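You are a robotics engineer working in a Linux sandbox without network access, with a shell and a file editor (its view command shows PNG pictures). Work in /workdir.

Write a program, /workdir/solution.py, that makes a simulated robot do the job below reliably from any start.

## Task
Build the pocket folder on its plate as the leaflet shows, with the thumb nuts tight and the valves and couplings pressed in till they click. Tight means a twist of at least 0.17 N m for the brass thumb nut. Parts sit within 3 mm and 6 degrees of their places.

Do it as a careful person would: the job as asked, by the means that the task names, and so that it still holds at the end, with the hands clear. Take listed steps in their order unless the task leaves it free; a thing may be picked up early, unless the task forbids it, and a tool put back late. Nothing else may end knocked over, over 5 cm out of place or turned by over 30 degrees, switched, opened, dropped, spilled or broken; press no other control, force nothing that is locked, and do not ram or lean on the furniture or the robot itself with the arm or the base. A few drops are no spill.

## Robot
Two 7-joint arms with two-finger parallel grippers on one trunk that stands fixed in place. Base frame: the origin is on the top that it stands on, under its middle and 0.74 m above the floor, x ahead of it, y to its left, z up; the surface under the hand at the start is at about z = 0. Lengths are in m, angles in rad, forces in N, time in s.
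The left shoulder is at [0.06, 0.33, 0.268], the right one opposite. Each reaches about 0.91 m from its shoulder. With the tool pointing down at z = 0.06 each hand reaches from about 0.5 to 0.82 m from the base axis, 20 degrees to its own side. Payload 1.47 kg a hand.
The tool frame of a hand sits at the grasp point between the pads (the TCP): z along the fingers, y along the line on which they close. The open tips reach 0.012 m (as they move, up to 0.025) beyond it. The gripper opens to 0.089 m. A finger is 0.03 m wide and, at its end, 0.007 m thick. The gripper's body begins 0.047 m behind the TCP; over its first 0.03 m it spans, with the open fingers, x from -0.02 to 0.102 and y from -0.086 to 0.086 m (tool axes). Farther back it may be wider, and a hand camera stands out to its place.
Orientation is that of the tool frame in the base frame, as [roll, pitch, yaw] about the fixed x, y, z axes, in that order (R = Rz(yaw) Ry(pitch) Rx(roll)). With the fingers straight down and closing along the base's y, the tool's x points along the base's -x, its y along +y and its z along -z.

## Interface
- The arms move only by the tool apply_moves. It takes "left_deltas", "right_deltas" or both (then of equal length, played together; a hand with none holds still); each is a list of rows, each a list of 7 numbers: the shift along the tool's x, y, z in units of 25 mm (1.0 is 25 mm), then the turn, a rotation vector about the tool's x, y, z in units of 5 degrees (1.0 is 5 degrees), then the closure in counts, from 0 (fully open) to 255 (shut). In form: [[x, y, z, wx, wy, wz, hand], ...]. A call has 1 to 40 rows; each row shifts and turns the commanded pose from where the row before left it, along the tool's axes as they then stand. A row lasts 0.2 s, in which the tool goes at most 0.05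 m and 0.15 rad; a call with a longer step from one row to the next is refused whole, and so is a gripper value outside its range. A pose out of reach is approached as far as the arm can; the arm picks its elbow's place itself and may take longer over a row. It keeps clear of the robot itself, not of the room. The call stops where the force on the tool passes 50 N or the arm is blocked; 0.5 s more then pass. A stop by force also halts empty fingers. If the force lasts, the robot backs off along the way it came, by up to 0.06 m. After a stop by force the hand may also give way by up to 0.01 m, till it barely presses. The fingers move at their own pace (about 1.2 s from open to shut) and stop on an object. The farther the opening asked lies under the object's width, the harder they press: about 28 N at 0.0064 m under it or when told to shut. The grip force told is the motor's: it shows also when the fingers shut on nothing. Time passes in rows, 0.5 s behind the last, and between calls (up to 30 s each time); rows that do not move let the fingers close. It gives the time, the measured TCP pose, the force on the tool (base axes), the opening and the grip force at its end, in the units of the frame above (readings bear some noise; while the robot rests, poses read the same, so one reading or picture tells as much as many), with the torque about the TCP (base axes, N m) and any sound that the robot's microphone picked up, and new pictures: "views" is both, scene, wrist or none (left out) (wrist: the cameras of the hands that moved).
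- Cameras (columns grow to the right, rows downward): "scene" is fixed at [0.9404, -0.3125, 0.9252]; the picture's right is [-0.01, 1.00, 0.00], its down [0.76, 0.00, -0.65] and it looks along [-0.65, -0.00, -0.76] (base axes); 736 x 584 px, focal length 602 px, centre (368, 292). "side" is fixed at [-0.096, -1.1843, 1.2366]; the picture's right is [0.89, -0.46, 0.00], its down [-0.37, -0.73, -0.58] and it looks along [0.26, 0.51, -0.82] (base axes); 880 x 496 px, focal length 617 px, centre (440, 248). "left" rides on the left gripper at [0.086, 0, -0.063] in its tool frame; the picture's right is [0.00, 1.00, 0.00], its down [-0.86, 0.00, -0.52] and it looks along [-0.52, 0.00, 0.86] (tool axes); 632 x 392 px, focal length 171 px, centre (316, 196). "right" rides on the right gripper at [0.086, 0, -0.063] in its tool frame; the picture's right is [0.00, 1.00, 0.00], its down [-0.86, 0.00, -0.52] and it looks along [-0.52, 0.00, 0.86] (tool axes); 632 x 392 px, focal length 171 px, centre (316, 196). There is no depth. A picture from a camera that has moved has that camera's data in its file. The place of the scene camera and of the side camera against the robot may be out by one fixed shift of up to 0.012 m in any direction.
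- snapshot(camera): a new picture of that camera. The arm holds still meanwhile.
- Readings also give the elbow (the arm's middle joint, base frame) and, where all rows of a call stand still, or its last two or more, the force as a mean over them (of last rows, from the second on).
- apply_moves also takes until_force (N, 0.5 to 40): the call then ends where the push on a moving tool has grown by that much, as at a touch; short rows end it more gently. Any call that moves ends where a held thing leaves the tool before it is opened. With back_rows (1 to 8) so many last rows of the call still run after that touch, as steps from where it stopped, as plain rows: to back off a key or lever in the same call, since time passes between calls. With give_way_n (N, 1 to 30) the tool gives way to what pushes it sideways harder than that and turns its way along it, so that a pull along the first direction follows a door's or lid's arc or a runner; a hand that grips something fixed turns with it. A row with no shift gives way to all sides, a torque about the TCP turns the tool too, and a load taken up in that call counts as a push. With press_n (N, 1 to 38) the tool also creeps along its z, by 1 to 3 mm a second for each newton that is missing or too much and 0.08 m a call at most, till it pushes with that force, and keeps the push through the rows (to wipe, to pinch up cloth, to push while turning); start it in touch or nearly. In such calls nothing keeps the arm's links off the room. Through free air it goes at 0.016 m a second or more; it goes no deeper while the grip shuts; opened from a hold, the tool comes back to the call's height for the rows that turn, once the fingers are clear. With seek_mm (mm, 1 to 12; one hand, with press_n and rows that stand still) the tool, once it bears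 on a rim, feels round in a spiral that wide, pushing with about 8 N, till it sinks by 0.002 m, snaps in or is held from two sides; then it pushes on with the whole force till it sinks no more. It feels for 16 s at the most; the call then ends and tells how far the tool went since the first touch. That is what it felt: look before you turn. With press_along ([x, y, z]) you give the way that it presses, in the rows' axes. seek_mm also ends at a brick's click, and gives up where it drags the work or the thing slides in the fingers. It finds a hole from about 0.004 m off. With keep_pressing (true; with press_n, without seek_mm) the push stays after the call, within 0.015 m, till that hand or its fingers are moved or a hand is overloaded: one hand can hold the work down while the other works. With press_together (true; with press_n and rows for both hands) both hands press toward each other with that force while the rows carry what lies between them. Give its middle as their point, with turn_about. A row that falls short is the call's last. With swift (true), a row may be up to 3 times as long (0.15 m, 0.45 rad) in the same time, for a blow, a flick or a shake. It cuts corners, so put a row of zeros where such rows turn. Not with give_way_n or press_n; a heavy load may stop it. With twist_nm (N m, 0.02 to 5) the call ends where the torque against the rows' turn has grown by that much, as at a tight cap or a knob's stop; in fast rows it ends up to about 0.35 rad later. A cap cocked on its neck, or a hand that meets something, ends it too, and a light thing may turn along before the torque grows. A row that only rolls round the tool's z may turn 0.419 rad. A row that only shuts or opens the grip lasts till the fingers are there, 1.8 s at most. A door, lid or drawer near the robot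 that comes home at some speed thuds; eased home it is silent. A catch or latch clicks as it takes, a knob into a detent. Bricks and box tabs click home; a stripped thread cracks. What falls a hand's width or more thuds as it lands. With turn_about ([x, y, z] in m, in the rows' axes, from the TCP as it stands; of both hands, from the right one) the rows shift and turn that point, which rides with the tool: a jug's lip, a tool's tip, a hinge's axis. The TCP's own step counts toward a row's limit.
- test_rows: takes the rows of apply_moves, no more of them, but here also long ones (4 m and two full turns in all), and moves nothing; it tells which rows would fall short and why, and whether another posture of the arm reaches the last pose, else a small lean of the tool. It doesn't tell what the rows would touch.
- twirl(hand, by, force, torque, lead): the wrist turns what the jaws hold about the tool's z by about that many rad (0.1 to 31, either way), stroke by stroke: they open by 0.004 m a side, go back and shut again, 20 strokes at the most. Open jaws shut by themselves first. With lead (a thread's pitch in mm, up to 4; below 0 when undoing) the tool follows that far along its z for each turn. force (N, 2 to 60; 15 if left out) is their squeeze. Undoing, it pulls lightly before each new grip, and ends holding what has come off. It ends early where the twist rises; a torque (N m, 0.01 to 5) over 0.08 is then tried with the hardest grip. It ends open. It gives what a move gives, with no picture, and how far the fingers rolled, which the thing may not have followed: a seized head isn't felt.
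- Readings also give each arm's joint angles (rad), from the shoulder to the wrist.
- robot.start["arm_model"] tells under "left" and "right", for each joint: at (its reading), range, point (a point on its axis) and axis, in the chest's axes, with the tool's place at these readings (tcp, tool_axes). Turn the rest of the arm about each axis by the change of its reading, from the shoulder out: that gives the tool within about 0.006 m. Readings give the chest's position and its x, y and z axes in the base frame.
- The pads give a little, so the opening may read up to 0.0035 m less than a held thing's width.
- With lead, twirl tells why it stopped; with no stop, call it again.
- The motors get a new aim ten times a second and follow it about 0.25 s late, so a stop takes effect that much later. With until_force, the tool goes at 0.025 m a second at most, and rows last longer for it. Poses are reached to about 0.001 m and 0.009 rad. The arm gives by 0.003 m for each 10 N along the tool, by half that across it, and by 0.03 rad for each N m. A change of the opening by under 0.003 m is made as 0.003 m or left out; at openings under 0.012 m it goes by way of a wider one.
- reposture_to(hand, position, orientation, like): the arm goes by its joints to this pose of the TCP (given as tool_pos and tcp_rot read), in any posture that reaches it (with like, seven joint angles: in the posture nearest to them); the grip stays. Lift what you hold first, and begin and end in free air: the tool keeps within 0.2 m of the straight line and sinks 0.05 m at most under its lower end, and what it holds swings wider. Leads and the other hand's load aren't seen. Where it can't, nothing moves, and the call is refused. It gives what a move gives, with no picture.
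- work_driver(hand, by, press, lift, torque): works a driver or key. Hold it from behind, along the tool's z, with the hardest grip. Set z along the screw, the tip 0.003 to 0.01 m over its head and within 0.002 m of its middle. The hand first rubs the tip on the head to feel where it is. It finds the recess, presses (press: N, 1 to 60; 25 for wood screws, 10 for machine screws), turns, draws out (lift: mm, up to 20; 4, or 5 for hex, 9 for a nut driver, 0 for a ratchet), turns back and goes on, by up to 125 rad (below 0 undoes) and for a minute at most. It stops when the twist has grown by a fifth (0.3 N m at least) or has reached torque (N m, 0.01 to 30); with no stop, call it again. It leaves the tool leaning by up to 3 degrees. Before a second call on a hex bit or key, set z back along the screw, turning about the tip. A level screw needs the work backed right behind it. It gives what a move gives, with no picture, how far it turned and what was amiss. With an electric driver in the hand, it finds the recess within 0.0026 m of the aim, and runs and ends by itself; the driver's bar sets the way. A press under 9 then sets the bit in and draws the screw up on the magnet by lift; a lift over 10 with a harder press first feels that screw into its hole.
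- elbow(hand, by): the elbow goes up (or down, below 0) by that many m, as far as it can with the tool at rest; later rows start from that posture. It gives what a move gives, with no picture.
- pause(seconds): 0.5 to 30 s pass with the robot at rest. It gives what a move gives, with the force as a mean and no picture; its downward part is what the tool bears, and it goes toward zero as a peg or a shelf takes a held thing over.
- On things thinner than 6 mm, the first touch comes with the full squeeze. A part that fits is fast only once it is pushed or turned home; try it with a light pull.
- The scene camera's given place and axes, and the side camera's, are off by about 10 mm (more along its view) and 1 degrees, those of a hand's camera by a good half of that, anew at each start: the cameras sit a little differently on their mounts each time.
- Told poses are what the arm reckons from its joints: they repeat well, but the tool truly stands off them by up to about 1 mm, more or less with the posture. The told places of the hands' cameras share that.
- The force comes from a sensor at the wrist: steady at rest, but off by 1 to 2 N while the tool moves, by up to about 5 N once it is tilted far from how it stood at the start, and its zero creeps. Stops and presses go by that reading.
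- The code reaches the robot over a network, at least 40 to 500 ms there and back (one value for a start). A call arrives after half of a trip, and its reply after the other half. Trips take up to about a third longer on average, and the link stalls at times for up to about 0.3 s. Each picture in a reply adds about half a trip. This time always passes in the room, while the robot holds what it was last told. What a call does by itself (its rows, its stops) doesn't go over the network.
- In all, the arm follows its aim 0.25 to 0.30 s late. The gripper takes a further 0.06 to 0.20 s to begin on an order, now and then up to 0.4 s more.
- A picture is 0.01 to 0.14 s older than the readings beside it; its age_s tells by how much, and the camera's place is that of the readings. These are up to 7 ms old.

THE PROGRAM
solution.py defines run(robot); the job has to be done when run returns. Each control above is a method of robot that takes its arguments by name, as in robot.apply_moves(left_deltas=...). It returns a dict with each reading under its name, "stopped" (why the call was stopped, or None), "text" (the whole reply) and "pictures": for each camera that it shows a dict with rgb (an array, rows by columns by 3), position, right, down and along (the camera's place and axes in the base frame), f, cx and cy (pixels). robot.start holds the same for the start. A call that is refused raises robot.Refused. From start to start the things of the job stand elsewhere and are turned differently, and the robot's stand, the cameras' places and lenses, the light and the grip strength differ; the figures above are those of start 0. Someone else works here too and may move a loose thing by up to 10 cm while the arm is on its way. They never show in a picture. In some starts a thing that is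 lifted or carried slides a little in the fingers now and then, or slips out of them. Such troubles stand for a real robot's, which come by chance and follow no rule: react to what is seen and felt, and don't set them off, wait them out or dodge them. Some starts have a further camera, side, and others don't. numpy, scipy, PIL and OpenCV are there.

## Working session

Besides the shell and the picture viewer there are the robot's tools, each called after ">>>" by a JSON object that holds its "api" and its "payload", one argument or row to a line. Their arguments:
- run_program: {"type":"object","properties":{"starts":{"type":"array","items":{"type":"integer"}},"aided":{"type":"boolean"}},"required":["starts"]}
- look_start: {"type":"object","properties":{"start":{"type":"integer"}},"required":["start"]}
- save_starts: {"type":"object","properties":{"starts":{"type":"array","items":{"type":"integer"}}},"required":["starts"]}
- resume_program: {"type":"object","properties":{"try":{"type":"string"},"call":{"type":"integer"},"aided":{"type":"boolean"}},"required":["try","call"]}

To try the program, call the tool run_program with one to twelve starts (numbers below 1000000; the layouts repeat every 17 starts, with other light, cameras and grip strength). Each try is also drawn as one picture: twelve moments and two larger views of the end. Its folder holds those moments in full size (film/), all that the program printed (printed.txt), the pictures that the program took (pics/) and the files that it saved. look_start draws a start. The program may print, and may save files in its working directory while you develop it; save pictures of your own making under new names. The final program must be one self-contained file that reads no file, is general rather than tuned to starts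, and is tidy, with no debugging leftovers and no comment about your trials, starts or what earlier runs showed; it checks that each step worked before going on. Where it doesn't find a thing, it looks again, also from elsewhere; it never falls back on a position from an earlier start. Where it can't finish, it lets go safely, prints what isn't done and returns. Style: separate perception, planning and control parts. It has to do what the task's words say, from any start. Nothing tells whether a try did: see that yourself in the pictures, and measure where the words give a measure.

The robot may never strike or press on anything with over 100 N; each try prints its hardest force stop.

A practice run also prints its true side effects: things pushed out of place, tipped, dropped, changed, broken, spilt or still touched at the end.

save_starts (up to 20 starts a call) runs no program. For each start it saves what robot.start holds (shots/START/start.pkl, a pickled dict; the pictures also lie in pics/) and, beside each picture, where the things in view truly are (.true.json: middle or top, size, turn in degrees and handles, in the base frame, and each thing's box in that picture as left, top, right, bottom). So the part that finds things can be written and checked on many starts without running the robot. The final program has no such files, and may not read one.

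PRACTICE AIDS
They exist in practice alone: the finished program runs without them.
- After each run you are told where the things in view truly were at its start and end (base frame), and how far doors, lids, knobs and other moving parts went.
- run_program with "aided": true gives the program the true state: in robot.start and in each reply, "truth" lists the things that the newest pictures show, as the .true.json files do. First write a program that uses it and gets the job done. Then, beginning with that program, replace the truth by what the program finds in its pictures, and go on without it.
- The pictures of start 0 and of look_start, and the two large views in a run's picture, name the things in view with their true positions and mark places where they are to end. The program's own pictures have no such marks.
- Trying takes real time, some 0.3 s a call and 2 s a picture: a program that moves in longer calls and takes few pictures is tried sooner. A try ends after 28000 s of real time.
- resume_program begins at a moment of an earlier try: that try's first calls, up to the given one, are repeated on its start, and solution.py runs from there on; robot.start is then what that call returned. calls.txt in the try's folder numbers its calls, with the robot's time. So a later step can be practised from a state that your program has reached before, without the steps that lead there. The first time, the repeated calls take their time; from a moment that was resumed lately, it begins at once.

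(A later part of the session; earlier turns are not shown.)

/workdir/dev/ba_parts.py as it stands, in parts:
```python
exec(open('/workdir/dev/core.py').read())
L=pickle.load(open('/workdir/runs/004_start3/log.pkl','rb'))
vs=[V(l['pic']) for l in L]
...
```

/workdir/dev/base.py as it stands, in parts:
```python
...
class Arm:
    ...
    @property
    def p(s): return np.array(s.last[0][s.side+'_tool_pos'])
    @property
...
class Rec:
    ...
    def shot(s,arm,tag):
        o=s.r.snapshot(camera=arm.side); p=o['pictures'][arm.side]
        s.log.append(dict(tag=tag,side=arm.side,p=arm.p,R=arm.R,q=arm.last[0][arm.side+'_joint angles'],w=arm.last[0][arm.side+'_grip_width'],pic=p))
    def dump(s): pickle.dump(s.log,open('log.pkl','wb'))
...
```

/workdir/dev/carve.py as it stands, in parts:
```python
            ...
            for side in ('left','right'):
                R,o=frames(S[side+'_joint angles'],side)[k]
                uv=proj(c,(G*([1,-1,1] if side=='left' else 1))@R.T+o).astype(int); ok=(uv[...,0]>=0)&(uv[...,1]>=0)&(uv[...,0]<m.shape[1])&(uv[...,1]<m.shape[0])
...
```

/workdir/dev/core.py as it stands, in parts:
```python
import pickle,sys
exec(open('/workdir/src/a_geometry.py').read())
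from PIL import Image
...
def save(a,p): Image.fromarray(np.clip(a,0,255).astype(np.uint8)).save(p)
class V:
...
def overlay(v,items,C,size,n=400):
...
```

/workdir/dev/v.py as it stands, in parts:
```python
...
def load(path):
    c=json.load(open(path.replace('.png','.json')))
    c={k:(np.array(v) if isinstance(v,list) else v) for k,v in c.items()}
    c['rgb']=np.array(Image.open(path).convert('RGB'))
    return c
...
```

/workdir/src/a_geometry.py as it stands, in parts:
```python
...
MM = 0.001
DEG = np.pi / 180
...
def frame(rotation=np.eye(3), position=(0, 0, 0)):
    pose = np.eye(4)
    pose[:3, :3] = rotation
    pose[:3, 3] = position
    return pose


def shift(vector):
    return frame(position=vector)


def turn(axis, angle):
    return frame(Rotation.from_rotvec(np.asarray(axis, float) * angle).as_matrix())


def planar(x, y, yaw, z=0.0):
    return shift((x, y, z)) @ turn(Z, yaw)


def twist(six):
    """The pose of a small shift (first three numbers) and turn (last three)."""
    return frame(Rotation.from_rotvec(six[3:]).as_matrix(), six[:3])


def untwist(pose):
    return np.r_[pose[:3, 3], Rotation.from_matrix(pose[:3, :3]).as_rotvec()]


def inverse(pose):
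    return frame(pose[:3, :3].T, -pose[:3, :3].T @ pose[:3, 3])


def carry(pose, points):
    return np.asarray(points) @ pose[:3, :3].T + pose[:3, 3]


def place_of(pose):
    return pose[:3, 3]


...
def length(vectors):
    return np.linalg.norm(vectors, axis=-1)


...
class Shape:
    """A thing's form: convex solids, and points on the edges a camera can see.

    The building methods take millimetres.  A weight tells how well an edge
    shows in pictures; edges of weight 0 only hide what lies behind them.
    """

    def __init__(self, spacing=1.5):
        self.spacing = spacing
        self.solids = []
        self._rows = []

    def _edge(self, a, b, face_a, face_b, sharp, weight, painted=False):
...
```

View /workdir/pics/a.png

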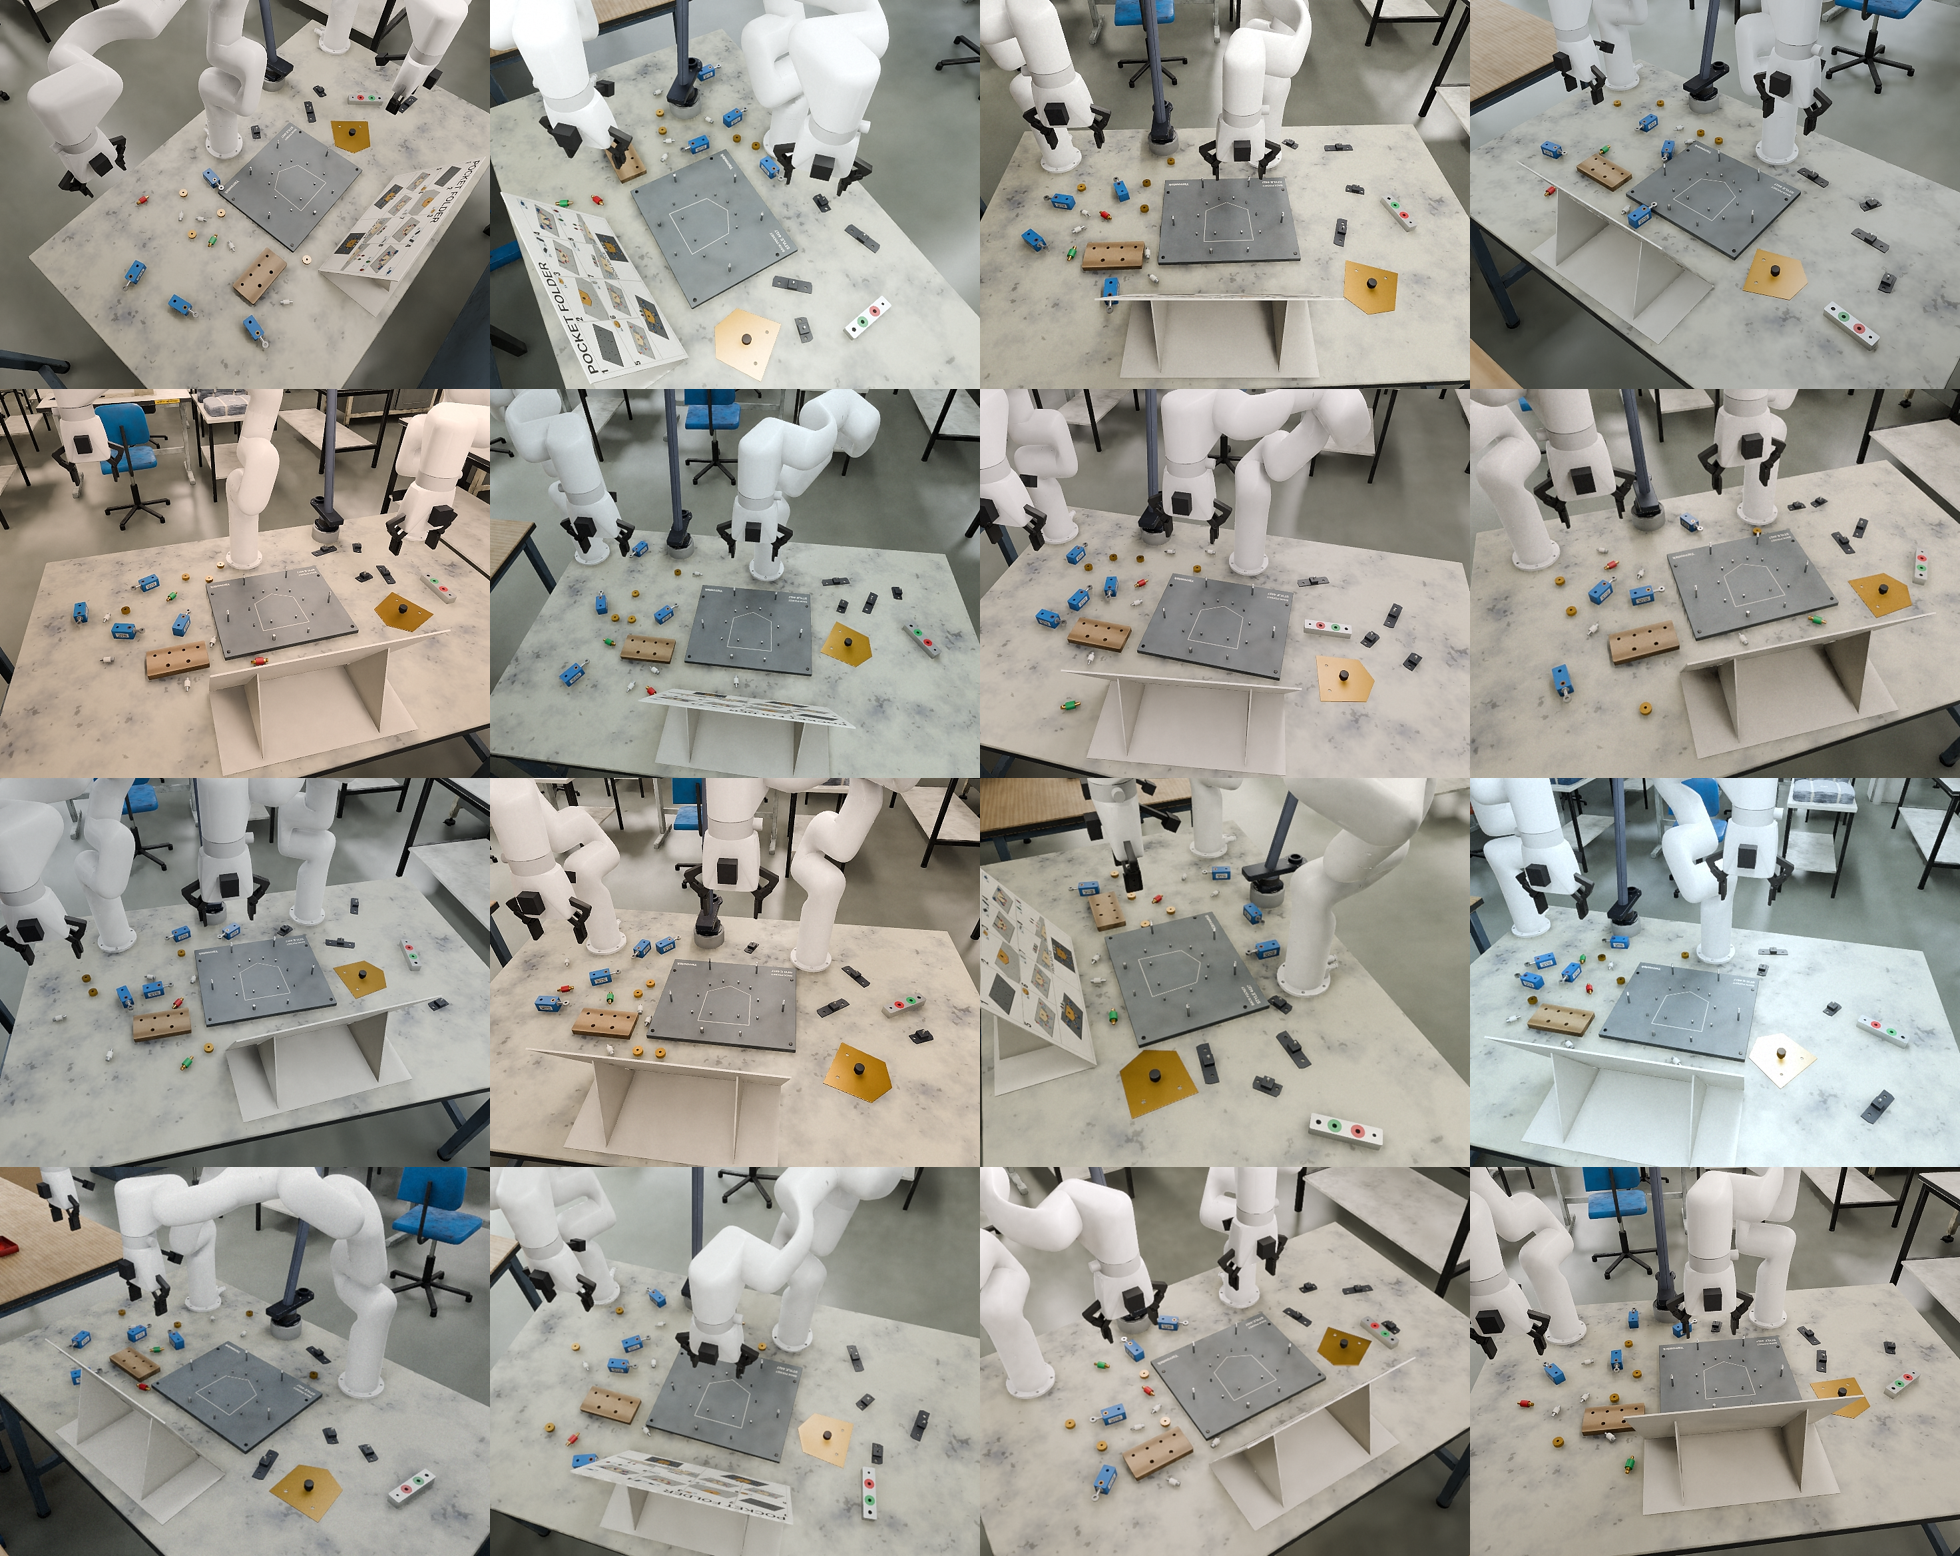

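```bash
cd /workdir; cat runs/006_start3/printed.txt | cut -c1-150 | head -100; python -c "
import pickle;x,k,p=pickle.load(open('dev/ba_plate.pkl','rb'));print(dict(zip(k,x)),x[8:17])"
```

```text
repo [-0.6  0.3 -0.2]
pause [-0.3  0.4  0.2]
big [ 2.7 -4.6 -9.2] [ 2.5 -4.5 -9.3] [-0.2  0.1 -0.1] [ 0.09 -0.11  0.21]
big [-9.7  6.3  8.3] [-9.8  6.8  8.2] [-0.1  0.5 -0.1] [ 0.09 -0.11  0.09]
big [2.1 4.6 0.9] [2.  5.  1.1] [-0.1  0.4  0.2] [ 0.09 -0.11  0.21]
big [ 8.7  6.3 -9.9] [  8.6   6.7 -10. ] [-0.1  0.4 -0.1] [ 0.09 -0.11  0.21]
big [ 7.1 -9.3  4.6] [ 6.8 -9.1  4.4] [-0.3  0.2 -0.2] [ 0.09 -0.17  0.21]
big [-6.5  7.3  0.8] [-6.5  6.7  0.3] [-0.  -0.6 -0.5] [ 0.09 -0.11  0.09]
big [-4.  -1.5 -9.4] [-3.8 -1.1 -9.7] [ 0.2  0.4 -0.3] [ 0.09 -0.11  0.21]
big [-7.5  3.4  2.9] [-7.4  3.3  2.9] [ 0.1 -0.1 -0. ] [ 0.09 -0.11  0.21]
big [ 2.3 -2.3  9.9] [ 2.4 -1.8  9.9] [ 0.1  0.5 -0. ] [ 0.09 -0.11  0.21]
big [9.6 3.7 3. ] [9.6 4.6 2.8] [-0.   0.9 -0.2] [ 0.09 -0.11  0.21]
big [ 3.8 -2.2 -7.3] [ 3.3 -2.1 -7.8] [-0.5  0.1 -0.5] [ 0.09 -0.11  0.09]
big [ 4.4  0.5 -3.8] [ 5.2  0.7 -4.3] [ 0.8  0.2 -0.5] [ 0.09 -0.11  0.21]
small [ 4.4  1.1 -3.1] [ 4.4  0.9 -3.1] [-0.  -0.2  0. ] [ 0.09 -0.11  0.21]
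small [ 4.2  1.2 -3.4] [ 4.5  0.9 -3.1] [ 0.3 -0.3  0.3] [ 0.09 -0.11  0.21]
small [ 4.3  1.  -3.6] [ 4.5  0.8 -3.1] [ 0.2 -0.2  0.5] [ 0.09 -0.11  0.21]
small [ 5.   0.5 -3.4] [ 4.5  0.9 -3.1] [-0.5  0.4  0.3] [ 0.09 -0.11  0.21]
small [ 4.3  1.1 -2.9] [ 4.5  0.9 -3.1] [ 0.2 -0.2 -0.2] [ 0.09 -0.11  0.21]
small [ 3.9  1.7 -3.6] [ 3.5  1.9 -3.4] [-0.4  0.2  0.2] [ 0.09 -0.11  0.21]
small [ 3.6  1.1 -3.7] [ 3.7  0.8 -4.2] [ 0.1 -0.3 -0.5] [ 0.09 -0.11  0.21]
small [ 4.1  0.7 -4.4] [ 3.7  0.8 -4.2] [-0.4  0.1  0.2] [ 0.09 -0.11  0.21]
small [ 3.9  0.2 -5.1] [ 3.4 -0.1 -5.2] [-0.5 -0.3 -0.1] [ 0.09 -0.11  0.21]
small [ 4.1 -0.1 -4.8] [ 3.4 -0.1 -5.2] [-0.7  0.  -0.4] [ 0.09 -0.11  0.21]
small [ 3.6  0.6 -5. ] [ 3.4  1.  -5.4] [-0.2  0.4 -0.4] [ 0.09 -0.11  0.21]
small [ 2.9  0.8 -4.3] [ 2.3  0.9 -4.4] [-0.6  0.1 -0.1] [ 0.09 -0.11  0.21]
x [ 3.1  0.8 -4.3] [ 2.3  0.8 -4.3] [-0.8 -0.   0. ] [ 0.09 -0.11  0.21]
x [ 3.2  0.8 -4.3] [ 3.6  1.1 -4.2] [0.4 0.3 0.1] [ 0.09 -0.11  0.21]
x [ 3.4  0.8 -4.3] [ 3.5  1.1 -4.3] [0.1 0.3 0. ] [ 0.09 -0.11  0.21]
x [ 3.5  0.8 -4.3] [ 3.5  1.1 -4.3] [-0.   0.3  0. ] [ 0.09 -0.11  0.21]
x [ 3.7  0.8 -4.3] [ 3.5  1.1 -4.3] [-0.2  0.3  0. ] [ 0.09 -0.11  0.21]
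x [ 3.8  0.8 -4.3] [ 3.5  1.1 -4.3] [-0.3  0.3  0. ] [ 0.09 -0.11  0.21]
x [ 4.   0.8 -4.3] [ 3.5  1.1 -4.3] [-0.5  0.3  0. ] [ 0.09 -0.11  0.21]
x [ 4.1  0.8 -4.3] [ 3.5  1.1 -4.3] [-0.6  0.3  0. ] [ 0.09 -0.11  0.21]
x [ 4.3  0.8 -4.3] [ 3.5  1.1 -4.3] [-0.8  0.3  0. ] [ 0.09 -0.11  0.21]
x [ 4.4  0.8 -4.3] [ 3.5  1.1 -4.3] [-0.9  0.3  0. ] [ 0.09 -0.11  0.21]
x [ 4.6  0.8 -4.3] [ 3.5  1.1 -4.3] [-1.1  0.3  0. ] [ 0.09 -0.11  0.21]
x [ 4.7  0.8 -4.3] [ 4.5  0.8 -4.4] [-0.2 -0.  -0.1] [ 0.09 -0.11  0.21]
x [ 4.9  0.8 -4.3] [ 4.4  0.8 -4.4] [-0.5 -0.  -0.1] [ 0.09 -0.11  0.21]
x [ 5.   0.8 -4.3] [ 4.4  0.8 -4.4] [-0.6 -0.  -0.1] [ 0.09 -0.11  0.21]
until [ 4.7  3.5 -4.3] [ 4.   3.3 -4.4] [-0.7 -0.2 -0.1] [ 0.09 -0.11  0.21]
until [ 4.2  4.3 -1.3] [ 3.9  3.7 -1.3] [-0.3 -0.6  0. ] [ 0.09 -0.17  0.21]
until [6.9 4.  0.2] [6.4 3.9 0. ] [-0.5 -0.1 -0.2] [ 0.09 -0.11  0.21]
until [6.9 4.2 1.9] [6.6 3.8 1.9] [-0.3 -0.4 -0. ] [ 0.09 -0.11  0.21]
until [6.4 5.6 3.2] [5.4 5.1 2.9] [-1.  -0.5 -0.3] [ 0.09 -0.11  0.09]
until [9.  3.3 4.6] [8.5 3.1 4.4] [-0.5 -0.2 -0.2] [ 0.09 -0.11  0.21]
until [11.6  6.1  1.6] [10.9  5.6  2.1] [-0.7 -0.5  0.5] [ 0.09 -0.11  0.21]
until [13.7  9.   4.4] [12.8  8.8  4.1] [-0.9 -0.2 -0.3] [ 0.09 -0.11  0.21]
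repo [-0.3  0.5 -0.4]
pause [-0.2  0.5 -0.4]
big [-7.   9.5  7.8] [-7.3  9.5  7.8] [-0.3  0.   0. ] [-0.26 -0.18  0.03]
big [ 6.4 -0.4 -5.4] [ 6.5 -0.6 -5.6] [ 0.1 -0.2 -0.2] [-0.16  0.17  0.03]
big [ 6.   8.5 -4.7] [ 5.7  8.4 -4.4] [-0.3 -0.1  0.3] [-0.16  0.17  0.03]
big [ 0.8 -1.1  8.6] [ 0.7 -0.8  8.7] [-0.1  0.3  0.1] [-0.09  0.08  0.03]
big [-9.2  4.6  2.3] [-9.4  4.7  2.3] [-0.2  0.1  0. ] [-0.16  0.17  0.03]
big [-9.4  4.4 -9.7] [-9.8  4.5 -9.4] [-0.4  0.1  0.3] [-0.16  0.17  0.03]
big [5.2 0.3 8.6] [5.  0.9 8.4] [-0.2  0.6 -0.2] [-0.16  0.17  0.03]
big [-8.7  6.8 -8.7] [-9.1  7.1 -8.6] [-0.4  0.3  0.1] [-0.16  0.17  0.03]
big [-3.1 -1.4  9.3] [-3.1 -1.4  9.5] [ 0.  -0.   0.2] [-0.16  0.17  0.03]
big [ 1.2 -4.8 -5.2] [ 1.2 -5.  -5.4] [-0.  -0.2 -0.2] [-0.16  0.17  0.03]
big [ 7.8 -5.5 -7.5] [ 8.2 -5.4 -7.4] [0.4 0.1 0.1] [-0.16  0.17  0.03]
big [-4.2  1.7  1.1] [-4.4  1.9  1.1] [-0.2  0.2  0. ] [-0.16  0.17  0.03]
small [-3.7  1.8  0.7] [-3.3  1.9  1.2] [0.4 0.1 0.5] [-0.16  0.17  0.03]
small [-3.9  2.3  0.9] [-3.4  1.8  1.2] [ 0.5 -0.5  0.3] [-0.16  0.17  0.03]
small [-3.1  2.1  1. ] [-3.4  1.8  1.2] [-0.3 -0.3  0.2] [-0.16  0.17  0.03]
small [-3.   2.7  0.5] [-3.5  2.8  1.1] [-0.5  0.1  0.6] [-0.16  0.17  0.03]
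small [-3.1  3.3 -0.3] [-3.2  4.   0. ] [-0.1  0.7  0.3] [-0.16  0.17  0.03]
small [-2.6  3.2  0.3] [-3.1  3.9  0.1] [-0.5  0.7 -0.2] [-0.16  0.17  0.03]
small [-3.4  3.  -0.4] [-3.1  2.9 -0.1] [ 0.3 -0.1  0.3] [-0.16  0.17  0.03]
small [-3.2  2.6 -0.1] [-3.1  2.9 -0.2] [ 0.1  0.3 -0.1] [-0.16  0.17  0.03]
small [-2.5  2.   0.5] [-2.3  1.5  0.6] [ 0.2 -0.5  0.1] [-0.16  0.17  0.03]
small [-3.2  1.8  0.4] [-3.2  1.8  0.9] [-0.  -0.   0.5] [-0.16  0.17  0.03]
small [-3.2  2.6  0.8] [-3.2  2.9  0.6] [-0.   0.3 -0.2] [-0.16  0.17  0.03]
small [-3.5  2.2  1.4] [-3.   2.8  1.8] [0.5 0.6 0.4] [-0.16  0.17  0.03]
x [-3.3  2.2  1.4] [-3.1  2.8  1.7] [0.2 0.6 0.3] [-0.16  0.17  0.03]
x [-3.2  2.2  1.4] [-3.1  2.8  1.7] [0.1 0.6 0.3] [-0.16  0.17  0.03]
x [-3.   2.2  1.4] [-3.1  2.8  1.7] [-0.1  0.6  0.3] [-0.16  0.17  0.03]
x [-2.9  2.2  1.4] [-3.1  2.8  1.7] [-0.2  0.6  0.3] [-0.16  0.17  0.03]
x [-2.7  2.2  1.4] [-3.3  1.8  1.7] [-0.6 -0.4  0.3] [-0.16  0.17  0.03]
x [-2.6  2.2  1.4] [-3.3  1.9  1.7] [-0.7 -0.3  0.3] [-0.16  0.17  0.03]
x [-2.4  2.2  1.4] [-3.3  1.9  1.7] [-0.9 -0.3  0.3] [-0.16  0.17  0.03]
x [-2.3  2.2  1.4] [-2.1  1.7  1.6] [ 0.2 -0.5  0.2] [-0.16  0.17  0.03]
x [-2.1  2.2  1.4] [-2.1  1.7  1.6] [ 0.  -0.5  0.2] [-0.16  0.17  0.03]
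x [-2.   2.2  1.4] [-2.1  1.7  1.6] [-0.1 -0.5  0.2] [-0.16  0.17  0.03]
x [-1.8  2.2  1.4] [-2.1  1.7  1.6] [-0.3 -0.5  0.2] [-0.16  0.17  0.03]
x [-1.7  2.2  1.4] [-2.1  1.7  1.6] [-0.4 -0.5  0.2] [-0.16  0.17  0.03]
x [-1.5  2.2  1.4] [-2.1  1.7  1.6] [-0.6 -0.5  0.2] [-0.16  0.17  0.03]
x [-1.4  2.2  1.4] [-2.1  1.7  1.7] [-0.7 -0.5  0.3] [-0.16  0.17  0.03]
until [0.9 2.3 0.5] [0.6 1.5 0.2] [-0.3 -0.8 -0.3] [-0.16  0.17  0.03]
until [ 3.9  1.2 -1.4] [ 3.3  0.4 -1.4] [-0.6 -0.8  0. ] [-0.16  0.17  0.03]
until [ 6.2  3.1 -0.4] [ 5.4  2.7 -0.6] [-0.8 -0.4 -0.2] [-0.16  0.17  0.03]
until [8.9 5.6 1.1] [8.3 5.2 0.7] [-0.6 -0.4 -0.4] [-0.16  0.17  0.03]
until [11.1  4.1 -1.1] [10.7  3.7 -0.9] [-0.4 -0.4  0.2] [-0.16  0.17  0.03]
until [12.1  5.4 -3.1] [11.6  4.7 -2.8] [-0.5 -0.7  0.3] [-0.16  0.17  0.03]
until [11.5  7.8 -2.7] [10.8  7.6 -3.1] [-0.7 -0.2 -0.4] [-0.16  0.17  0.03]
until [11.9  6.  -2.6] [11.6  5.6 -2.3] [-0.3 -0.4  0.3] [-0.16  0.17  0.03]
{'hx': np.float64(149.31365238566698), 'hy': np.float64(184.27854401371582), 'top': np.float64(12.914501199852559), 'p0x': np.float64(88.2469643902739), 'p0y': np.float64(66.31876710665296), 'p1x': np.float64(-20.3181272758382), 'p1y': np.float64(60.28312870437319), 'p2x': np.float64(-50.48518157637402)} [ 3.25233473e-01  1.99581443e-01  2.57841065e-04 -3.87200676e-03
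  3.34762193e-03  3.94474032e-03 -6.48914287e-03  7.85775668e-03
 -1.03476690e-03]
```

```bash
cd /workdir; cat > dev/ex.py <<'EOF'
exec(open('/workdir/src/a_geometry.py').read())
import pickle
np.set_printoptions(precision=4,suppress=True,linewidth=200)
DOWN=frame(np.diag([-1.,1.,-1.]))
def tip(w): return (12+np.sqrt(55**2-(w/MM/2-8.95)**2)-42.04)*MM
def cl(w): return float(np.clip(255*(1-w/0.0888),0,255))
LOG=[]
class H:
    def __init__(s,robot,side,last,grip=0):
        s.r=robot;s.side=side;s.last=last;s.c=grip;s.cmd=s.pose
    def get(s,k): return s.last[0][s.side+'_'+k]
    @property
    def pose(s): return frame(Rotation.from_euler('xyz',s.get('tcp_rot')).as_matrix(),s.get('tool_pos'))
    def took(s,o,tag,cmd=None):
        s.last[0]=o
        e=None if cmd is None else untwist(inverse(cmd)@s.pose)
        s.cmd=cmd if cmd is not None and not o['stopped'] and length(e[:3])<0.002 and length(e[3:])<0.015 else s.pose
        extra=[l for l in o['text'].split('\n') if not l.startswith(('left_','right_','chest','clock'))]
        print('%6.1f'%o['clock'],s.side,tag,place_of(s.pose)*1000,'F',s.get('contact_force'),'T',s.get('torque'),'w',s.get('grip_width'),s.get('gripper_force'),'' if e is None else np.round(e*1000,1),o['stopped'],extra)
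        return o
    def rows(s,goals,step=0.03,astep=0.1):
        T=s.cmd; rows=[]
        for G in goals:
            rv=untwist(inverse(T)@G)[3:]; d=place_of(G)-place_of(T)
            n=max(1,int(np.ceil(max(length(d)/step,length(rv)/astep))))
            for i in range(n):
                six=np.r_[T[:3,:3].T@d/n,rv/n]; rows.append([float(v) for v in np.r_[six[:3]/0.025,six[3:]/(5*DEG),s.c]]); T=T@twist(six)
        return rows
    def go(s,*goals,step=0.03,astep=0.1,still=2,tag='go',**kw):
        rows=s.rows(goals,step,astep)+[[0,0,0,0,0,0,s.c]]*still
        return s.took(s.r.apply_moves(**{s.side+'_deltas':rows},**kw),tag,goals[-1])
    def hold(s,n,tag='hold',**kw):
        return s.took(s.r.apply_moves(**{s.side+'_deltas':[[0,0,0,0,0,0,s.c]]*n},**kw),tag,None if kw else s.cmd)
    def grip(s,w):
        s.c=cl(w); return s.hold(1,'grip')
    def repo(s,G,**kw):
        o=s.r.reposture_to(hand=s.side,position=[float(v) for v in place_of(G)],orientation=[float(v) for v in Rotation.from_matrix(G[:3,:3]).as_euler('xyz')],**kw)
        return s.took(o,'repo',G)
    def shot(s,tag,cam=None):
        cam=cam or s.side; o=s.r.snapshot(camera=cam)
        LOG.append(dict(tag=tag,side=cam,pose=s.pose,w=s.get('grip_width'),q=s.get('joint angles'),pic=o['pictures'][cam])); pickle.dump(LOG,open('log.pkl','wb'))
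def up(T,h): return shift((0,0,h))@T
PL=planar(0.32523,0.19958,0.0003)
def pl(x,y,yaw,z=12): return PL@planar(x*MM,y*MM,yaw,z*MM)
EOF
cat > solution.py <<'EOF'
exec(open('/workdir/dev/ex.py').read())
def run(robot):
    last=[robot.start]; L=H(robot,'left',last); R=H(robot,'right',last)
    R.go(planar(0.3,-0.35,0,0.3)@DOWN)
    # long bar: frame at its pin
    B=planar(0.3848,0.5125,-20.06*DEG)@shift((0,0.003,0)); G=shift((0,0,0.0045+tip(0.022)))@DOWN
    L.grip(0.04); L.repo(up(B@G,0.06)); L.shot('pre'); L.go(B@G,until_force=10); L.grip(0); L.go(up(B@G,0.08)); L.shot('held')
    goal=pl(33.1,-84.2,np.pi-3.13*DEG)
    L.repo(up(goal@G,0.06)); L.go(up(goal@G,0.016)); L.shot('hover')
    L.go(up(goal@G,-0.002),until_force=8,step=0.003); L.shot('down'); L.grip(0.036); L.go(up(goal@G,0.06)); L.shot('after')
    L.go(planar(0.35,0.45,0,0.3)@DOWN)
    # cylinder: frame at rear hole, x toward the eye
    C=planar(0.4019,-0.3086,(90-38.63)*DEG)@shift((-0.0297,0,0)); G=shift((0.015,0,0.012+tip(0.03)))@DOWN
    R.grip(0.05); R.repo(up(C@G,0.06)); R.shot('pre'); R.go(C@G,until_force=10); R.grip(0); R.go(up(C@G,0.1)); R.shot('held')
    goal=pl(29.1,-149.9,(90-3.5)*DEG)
    R.repo(up(goal@G,0.1)); R.go(up(goal@G,0.052)); R.shot('hover')
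    R.go(up(goal@G,-0.002),until_force=8,step=0.003); R.shot('down'); R.grip(0.044); R.go(up(goal@G,0.06)); R.shot('after')
    N=planar(0.1829,-0.0413,0); G=shift((0,0,0.004+tip(0.025)))@DOWN
    N=N@turn(Z,np.pi/2)
    R.grip(0.04); R.repo(up(N@G,0.1)); R.go(up(N@G,0.05)); R.shot('pre'); R.go(N@G,until_force=10); R.grip(0); R.go(up(N@G,0.1)); R.shot('held')
    goal=pl(29.1,-149.9,np.pi/2,42)
    R.go(up(goal@G,0.06)); R.go(up(goal@G,0.02)); R.shot('hover')
    R.go(up(goal@G,-0.002),until_force=5,step=0.002); R.shot('down')
EOF
```

```text
(no output)
```

>>> {"api": "run_program", "payload": {
  "starts": [3]
}}

```text
start 3: the program ran to its end; ended at 86 s after 45 calls; force stops 0; side effects: pf nut1 is still touched; picture: runs/007_start3/film.png
truly, at the start (base frame, m): pocket template middle [0.564, 0.542, 0.013], turned 70.0 degrees; long folding bar middle [0.029, 0.591, 0.014], turned -89.0 degrees; air cylinder middle [0.207, -0.118, 0.015], turned -65.0 degrees; short folding bar middle [0.225, 0.597, 0.014], turned -107.0 degrees; air cylinder middle [0.253, -0.289, 0.015], turned -13.0 degrees; short folding bar middle [0.003, 0.432, 0.014], turned -132.0 degrees; air cylinder middle [0.403, -0.308, 0.015], turned 141.0 degrees; long folding bar middle [0.384, 0.512, 0.014], turned -20.0 degrees; air cylinder middle [0.568, -0.088, 0.015], turned 95.0 degrees; air manifold middle [0.328, 0.692, 0.011], turned -161.0 degrees; brass thumb nut middle [0.196, -0.236, 0.007], turned 167.0 degrees; throttle valve middle [0.354, -0.213, 0.007], turned -57.0 degrees; brass thumb nut middle [0.183, -0.041, 0.007], turned -113.0 degrees; throttle valve middle [0.439, -0.015, 0.007], turned -6.0 degrees; brass thumb nut middle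 [0.086, 0.028, 0.007], turned 16.0 degrees; throttle valve middle [0.297, -0.204, 0.007], turned 145.0 degrees
truly, at the end (base frame, m): pocket template middle [0.564, 0.542, 0.013], turned 70.0 degrees; long folding bar middle [0.029, 0.591, 0.014], turned -89.0 degrees; air cylinder middle [0.207, -0.118, 0.015], turned -65.0 degrees; short folding bar middle [0.225, 0.597, 0.014], turned -107.0 degrees; air cylinder middle [0.253, -0.289, 0.015], turned -13.0 degrees; short folding bar middle [0.003, 0.432, 0.014], turned -132.0 degrees; air cylinder middle [0.357, 0.081, 0.029], turned 176.0 degrees; long folding bar middle [0.359, 0.119, 0.028], turned 177.0 degrees; air cylinder middle [0.568, -0.088, 0.015], turned 95.0 degrees; air manifold middle [0.328, 0.692, 0.011], turned -161.0 degrees; brass thumb nut middle [0.196, -0.236, 0.007], turned 167.0 degrees; throttle valve middle [0.354, -0.213, 0.007], turned -57.0 degrees; brass thumb nut middle [0.354, 0.05, 0.057], turned -113.0 degrees; throttle valve middle [0.439, -0.015, 0.007], turned -6.0 degrees; brass thumb nut middle [0.086, 0.028, 0.007], turned 16.0 degrees; throttle valve middle [0.297, -0.204, 0.007], turned 145.0 degrees
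s much as was asked; the commanded pose now lies on the row's line, as far along as the tool got"]
  64.1 right grip [355.7  65.   51.1] F [0.1, 0.0, 0.3] T [-0.01, 0.01, 0.0] w 0.0444 0.0 [ 0.  0.  0.  0. -2. -0.] None ["right joints allow a turn about the tool's z of: [1.047, -5.585]"]
  65.7 right go [355.2  64.3 108.6] F [-0.1, 0.0, 0.0] T [0.01, -0.01, 0.0] w 0.0444 0.0 [ 0.4  0.1  0.  -1.6 -0.   2.4] None ["right joints allow a turn about the tool's z of: [1.222, -5.411]"]
  67.3 right grip [355.2  64.3 108.4] F [0.1, 0.0, 0.2] T [0.0, 0.0, 0.0] w 0.0403 0.0 [ 0.4  0.1  0.2 -1.6 -0.   2.4] None ["right joints allow a turn about the tool's z of: [1.222, -5.411]"]
  69.4 right repo [182.3 -41.  128.9] F [0.1, 0.0, 0.0] T [0.01, 0.03, 0.0] w 0.0403 0.0 [-0.3  0.6 -0.1  0.6  2.   4.2] None []
  71.1 right go [183.  -41.3  78.9] F [0.1, 0.2, 0.0] T [-0.03, 0.01, 0.0] w 0.0403 0.0 [ 0.  -0.1 -0.1 -1.6  4.   4.2] None ["right joints allow a turn about the tool's z of: [1.222, -5.76]"]
  74.8 right go [182.9 -41.2  28.9] F [0.2, 0.1, 0.2] T [-0.01, 0.02, 0.01] w 0.0403 0.0 [-0.1  0.  -0.1 -1.6  3.   1.2] None ["right joints allow a turn about the tool's z of: [1.222, -5.585]"]
  76.3 right grip [182.9 -41.3  28.8] F [0.3, 0.0, 0.2] T [-0.01, 0.01, 0.01] w 0.0232 28.1 [ 0.   0.   0.  -0.6  3.   1.2] None ["right joints allow a turn about the tool's z of: [1.222, -5.585]"]
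  78.4 right go [182.8 -41.2 129.2] F [0.2, 0.4, -0.4] T [-0.05, 0.03, 0.0] w 0.0232 27.5 [-0.1  0.1 -0.4  0.6  3.   3.2] None ["right joints allow a turn about the tool's z of: [1.222, -5.76]"]
  81.4 right go [354.9  49.9 130.5] F [0.2, 0.1, -0.2] T [-0.01, 0.02, 0.0] w 0.0232 28.2 [-0.2 -0.5  0.3  0.6  3.   3.5] None ["right joints allow a turn about the tool's z of: [1.222, -5.411]"]
  83.0 right go [354.2  49.9  90.9] F [0.3, 0.0, -0.4] T [0.0, 0.05, 0.0] w 0.0232 27.6 [-0.2  0.2 -0.1 -1.6  3.   3.5] None ["right joints allow a turn about the tool's z of: [1.222, -5.411]"]
  85.9 right go [353.9  49.9  79. ] F [0.2, 0.1, 0.3] T [-0.02, 0.05, 0.0] w 0.0232 28.2 [ -0.2   0.5 -10.2  -1.6   3.    3.5] stopped in row 8 (right hand): the force on the tool changed by as much as was asked; the commanded pose now lies on the row's line, as far along as the tool got ["right joints allow a turn about the tool's z of: [1.222, -5.411]", "stopped in row 8 (right hand): the force on the tool changed by as much as was asked; the commanded pose now lies on the row's line, as far along as the tool got"]
```

```bash
cd /workdir; sed -i "s/extra=\[l for l in o\['text'\].split('\\\\n') if not l.startswith(('left_','right_','chest','clock'))\]/extra=[l for l in o['text'].split('\\\\n') if not l.startswith(('left_','right_','chest','clock','stopped')) and 'joints allow' not in l]/" dev/ex.py; grep -n extra= dev/ex.py; cut -c1-330 runs/007_start3/printed.txt | sed 's/\["[a-z]* joints allow[^"]*"//' | head -30; tail -3 runs/007_start3/calls.txt
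cat > dev/show.py <<'EOF'
exec(open('/workdir/dev/core.py').read())
L=pickle.load(open(sys.argv[1]+'/log.pkl','rb'))
if len(sys.argv)>2: L=L[int(sys.argv[2]):]
ims=[]
for l in L:
    v=V(l['pic']); C=carry(l['pose'],(0,0,0.045)); im=overlay(v,[],C,0.14,380); cv2.putText(im,l['tag'],(5,20),0,0.7,(255,255,0),2); ims.append(im)
while len(ims)%4: ims.append(ims[0]*0)
save(np.vstack([np.hstack(ims[i:i+4]) for i in range(0,len(ims),4)]),'/workdir/pics/a.png')
EOF
python dev/show.py runs/007_start3
```

```text
18:        extra=[l for l in o['text'].split('\n') if not l.startswith(('left_','right_','chest','clock','stopped')) and 'joints allow' not in l]
   2.7 right go [ 299.6 -350.1  299.5] F [0.2, -0.2, -0.2] T [0.03, 0.03, 0.0] w 0.0887 0.2 [ 0.4 -0.1  0.5  1.6 -0.  -0.6] None ]
   4.6 left grip [407.8 218.5 263.7] F [-0.1, 0.1, -0.1] T [-0.01, -0.01, 0.0] w 0.0403 0.0 [0.  0.  0.1 0.  0.  0. ] None ]
  10.4 left repo [386.2 515.9  89.1] F [0.1, 0.1, -0.2] T [-0.01, 0.0, -0.01] w 0.0403 0.0 [-0.1  0.7  0.3  2.6 -2.   0.5] None []
  14.4 left go [385.5 514.9  29. ] F [-0.1, 0.1, 0.1] T [-0.02, -0.02, 0.0] w 0.0403 0.1 [ 0.2 -0.5  0.4  2.6 -2.   2.5] None ]
  16.0 left grip [385.5 515.   29.5] F [-0.6, -0.4, 2.6] T [0.03, 0.12, 0.05] w 0.022 28.3 [ 0.2 -0.4 -0.1  2.6 -2.   2.5] None ]
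  17.9 left go [386.  515.4 109.2] F [-0.1, 0.0, -1.5] T [-0.01, -0.01, 0.0] w 0.022 27.8 [-0.1  0.1  0.2  2.6 -2.   2.5] None ]
  21.0 left repo [358.2 115.5 101.4] F [0.1, 0.2, -1.2] T [-0.03, 0.01, 0.0] w 0.022 27.9 [-0.2 -0.1  0.   0.4 -2.   3.7] None []
  22.6 left go [358.7 115.7  57.2] F [-0.1, 0.0, -1.4] T [0.0, -0.02, 0.01] w 0.022 27.4 [ 0.3 -0.3  0.2  0.6 -2.  -0.3] None ]
  25.3 left go [358.5 115.3  43.5] F [-0.2, 0.6, -0.9] T [0.01, -0.01, -0.02] w 0.022 28.3 [ 0.1  0.1 -4.1  0.6 -2.  -0.3] stopped in row 7 (left hand): the force on the tool changed by as much as was asked; the commanded pose now lies on the row's line, as far along as the tool got ["left joints allow a turn about the tool's z 
  27.1 left grip [358.5 115.3  43.5] F [0.0, 0.0, -0.1] T [0.0, 0.0, 0.0] w 0.0365 0.0 [0. 0. 0. 0. 0. 0.] None ]
  28.7 left go [357.7 115.4 101.8] F [0.1, 0.1, -0.4] T [-0.01, 0.01, 0.0] w 0.0365 0.1 [-0.7  0.  -0.4 -1.6  2.   1.7] None ]
  36.5 left go [349.7 450.3 300. ] F [0.1, 0.1, -0.2] T [-0.02, 0.0, 0.0] w 0.0365 0.0 [0.3 0.3 0.  1.6 2.  1.6] None ]
  38.1 right grip [ 299.7 -349.9  299.5] F [0.2, -0.1, 0.0] T [0.02, 0.03, 0.0] w 0.0499 0.1 [ 0.3  0.1  0.5  1.6 -0.  -0.6] None ]
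  44.1 right repo [ 393.1 -320.4   96.1] F [0.3, 0.0, 0.2] T [0.0, 0.04, 0.01] w 0.0499 0.1 [ 0.  -0.5  0.5 -1.6  3.  -1. ] None []
  48.1 right go [ 392.4 -319.8   37.1] F [0.1, -0.2, 0.0] T [0.03, 0.01, 0.0] w 0.0499 0.1 [-0.   0.4 -0.5 -1.6  3.  -1. ] None ]
  49.8 right grip [ 392.6 -319.9   37.1] F [0.7, 0.1, 0.0] T [-0.01, 0.0, 0.01] w 0.0299 27.8 [-0.1  0.2 -0.5 -1.6  3.  -1. ] None ]
  51.8 right go [ 392.3 -320.   136.9] F [0.3, 0.0, -1.3] T [-0.01, 0.05, 0.0] w 0.0299 28.2 [ 0.2  0.4 -0.3 -1.6  3.  -1. ] None ]
  54.8 right repo [355.6  64.2 149.1] F [0.3, 0.1, -1.4] T [-0.02, 0.04, 0.01] w 0.0299 28.0 [ 0.4 -0.3 -0.5 -3.6  1.  -1.6] None []
  57.2 right go [355.1  64.8 100.1] F [0.2, 0.1, -1.4] T [-0.01, 0.02, 0.0] w 0.0299 27.5 [-0.1  0.2  0.5 -3.6  1.  -1.6] None ]
  62.3 right go [355.7  65.   51.1] F [-0.4, 0.1, 0.8] T [-0.07, 0.01, -0.01] w 0.0299 28.0 [-0.4 -0.4 -4.5 -3.6  3.   0.4] stopped in row 20 (right hand): the force on the tool changed by as much as was asked; the commanded pose now lies on the row's line, as far along as the tool got ["right joints allow a turn about the tool'
  64.1 right grip [355.7  65.   51.1] F [0.1, 0.0, 0.3] T [-0.01, 0.01, 0.0] w 0.0444 0.0 [ 0.  0.  0.  0. -2. -0.] None ]
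  65.7 right go [355.2  64.3 108.6] F [-0.1, 0.0, 0.0] T [0.01, -0.01, 0.0] w 0.0444 0.0 [ 0.4  0.1  0.  -1.6 -0.   2.4] None ]
  67.3 right grip [355.2  64.3 108.4] F [0.1, 0.0, 0.2] T [0.0, 0.0, 0.0] w 0.0403 0.0 [ 0.4  0.1  0.2 -1.6 -0.   2.4] None ]
  69.4 right repo [182.3 -41.  128.9] F [0.1, 0.0, 0.0] T [0.01, 0.03, 0.0] w 0.0403 0.0 [-0.3  0.6 -0.1  0.6  2.   4.2] None []
  71.1 right go [183.  -41.3  78.9] F [0.1, 0.2, 0.0] T [-0.03, 0.01, 0.0] w 0.0403 0.0 [ 0.  -0.1 -0.1 -1.6  4.   4.2] None ]
  74.8 right go [182.9 -41.2  28.9] F [0.2, 0.1, 0.2] T [-0.01, 0.02, 0.01] w 0.0403 0.0 [-0.1  0.  -0.1 -1.6  3.   1.2] None ]
  76.3 right grip [182.9 -41.3  28.8] F [0.3, 0.0, 0.2] T [-0.01, 0.01, 0.01] w 0.0232 28.1 [ 0.   0.   0.  -0.6  3.   1.2] None ]
  78.4 right go [182.8 -41.2 129.2] F [0.2, 0.4, -0.4] T [-0.05, 0.03, 0.0] w 0.0232 27.5 [-0.1  0.1 -0.4  0.6  3.   3.2] None ]
  81.4 right go [354.9  49.9 130.5] F [0.2, 0.1, -0.2] T [-0.01, 0.02, 0.0] w 0.0232 28.2 [-0.2 -0.5  0.3  0.6  3.   3.5] None ]
  83.0 right go [354.2  49.9  90.9] F [0.3, 0.0, -0.4] T [0.0, 0.05, 0.0] w 0.0232 27.6 [-0.2  0.2 -0.1 -1.6  3.   3.5] None ]
43 83.3 s snapshot
44 85.9 s apply_moves
45 86.2 s snapshot
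```

View /workdir/pics/a.png

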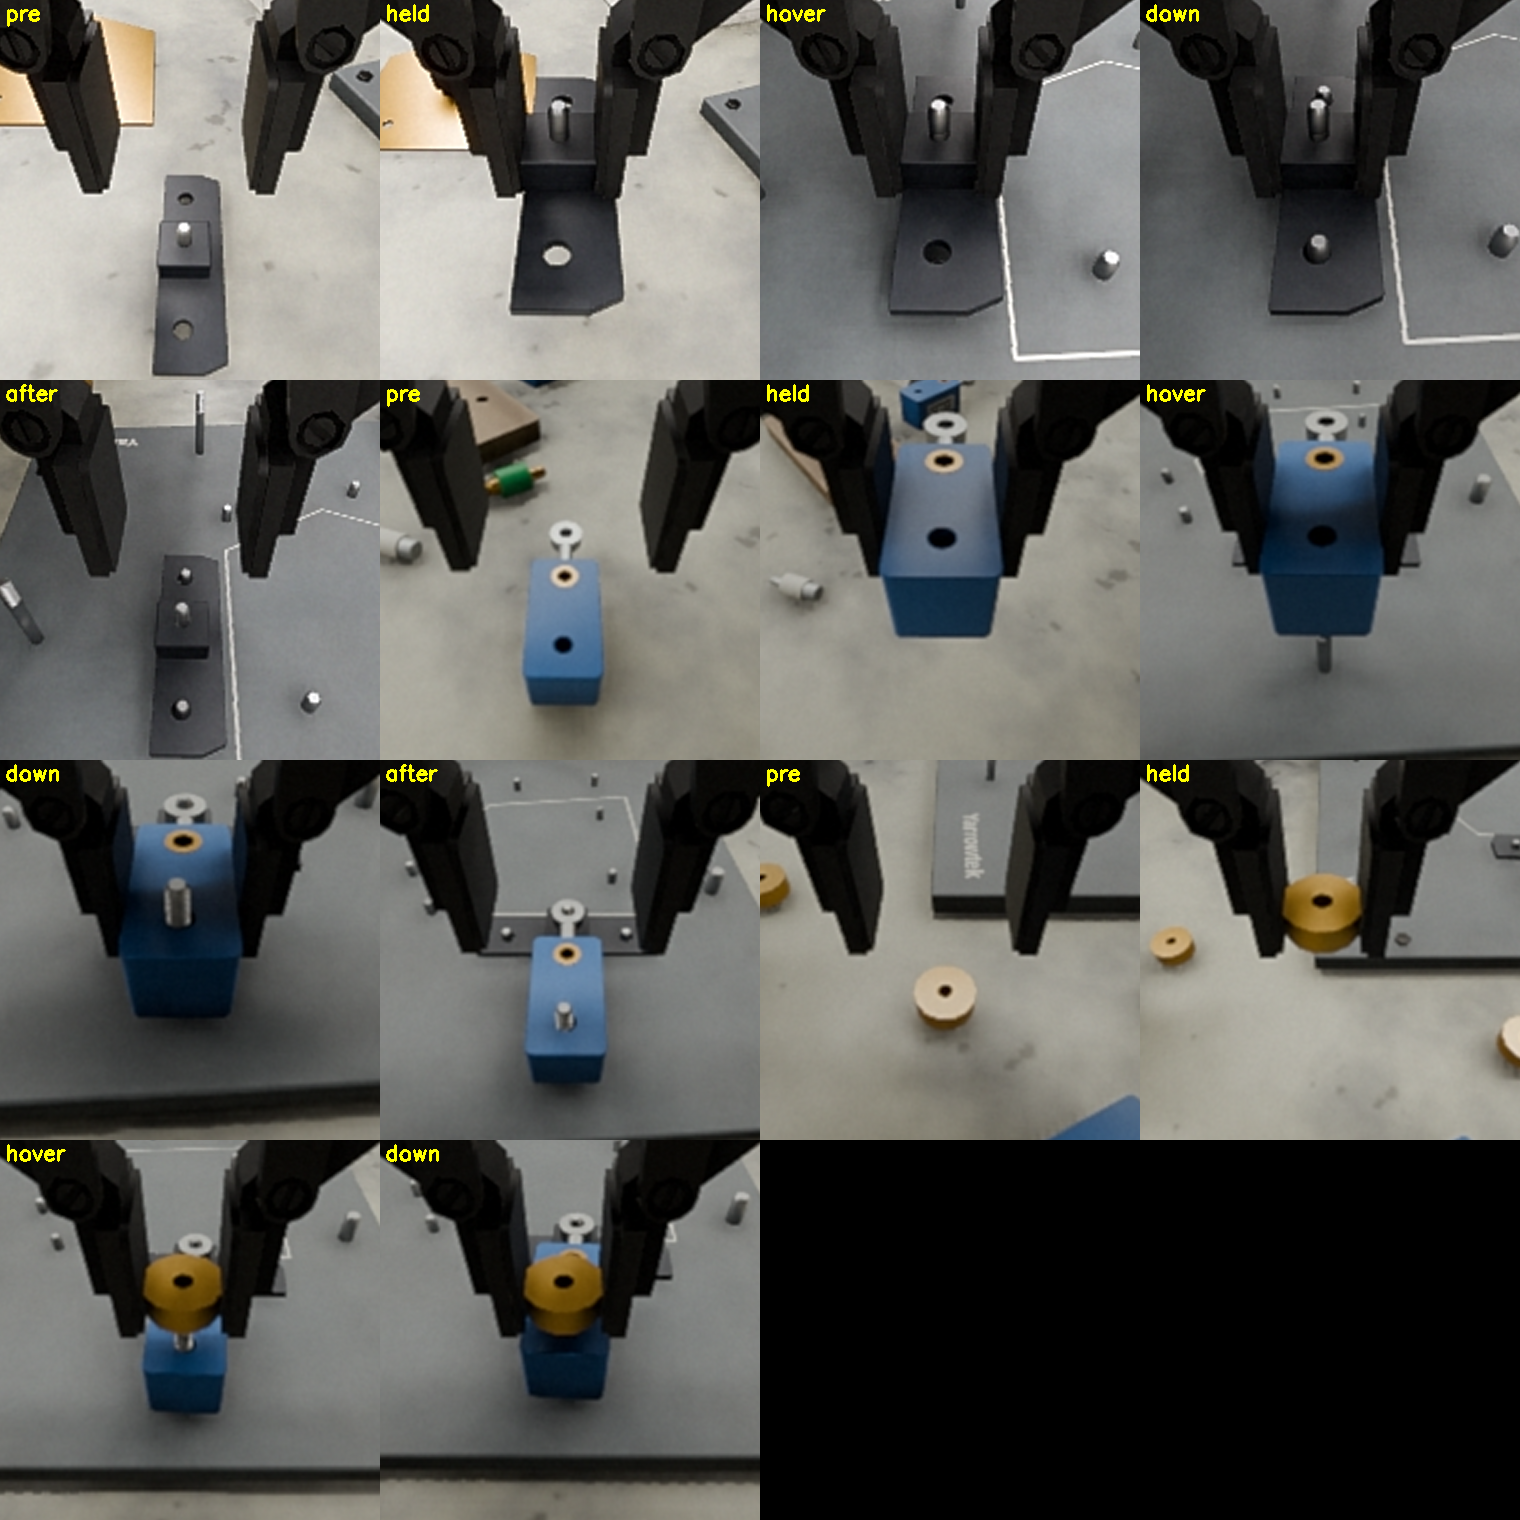

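```bash
cd /workdir; sed -i 's/def pl(x,y,yaw,z=12)/def pl(x,y,yaw,z=14)/' dev/ex.py; cat > solution.py <<'EOF'
exec(open('/workdir/dev/ex.py').read())
def run(robot):
    last=[robot.pause(seconds=0.5)]; R=H(robot,'right',last,255)
    R.hold(4,press_n=5)
    for k in range(4):
        o=robot.twirl(hand='right',by=12,force=15,torque=0.25,lead=1.0); R.c=cl(o['right_grip_width']); R.took(o,'twirl'); print({k:v for k,v in o.items() if not k.startswith(('left','right','chest','text','pictures'))}); print(o['right_joint angles'])
        R.shot('tw%d'%k)
EOF
```

```text
(no output)
```

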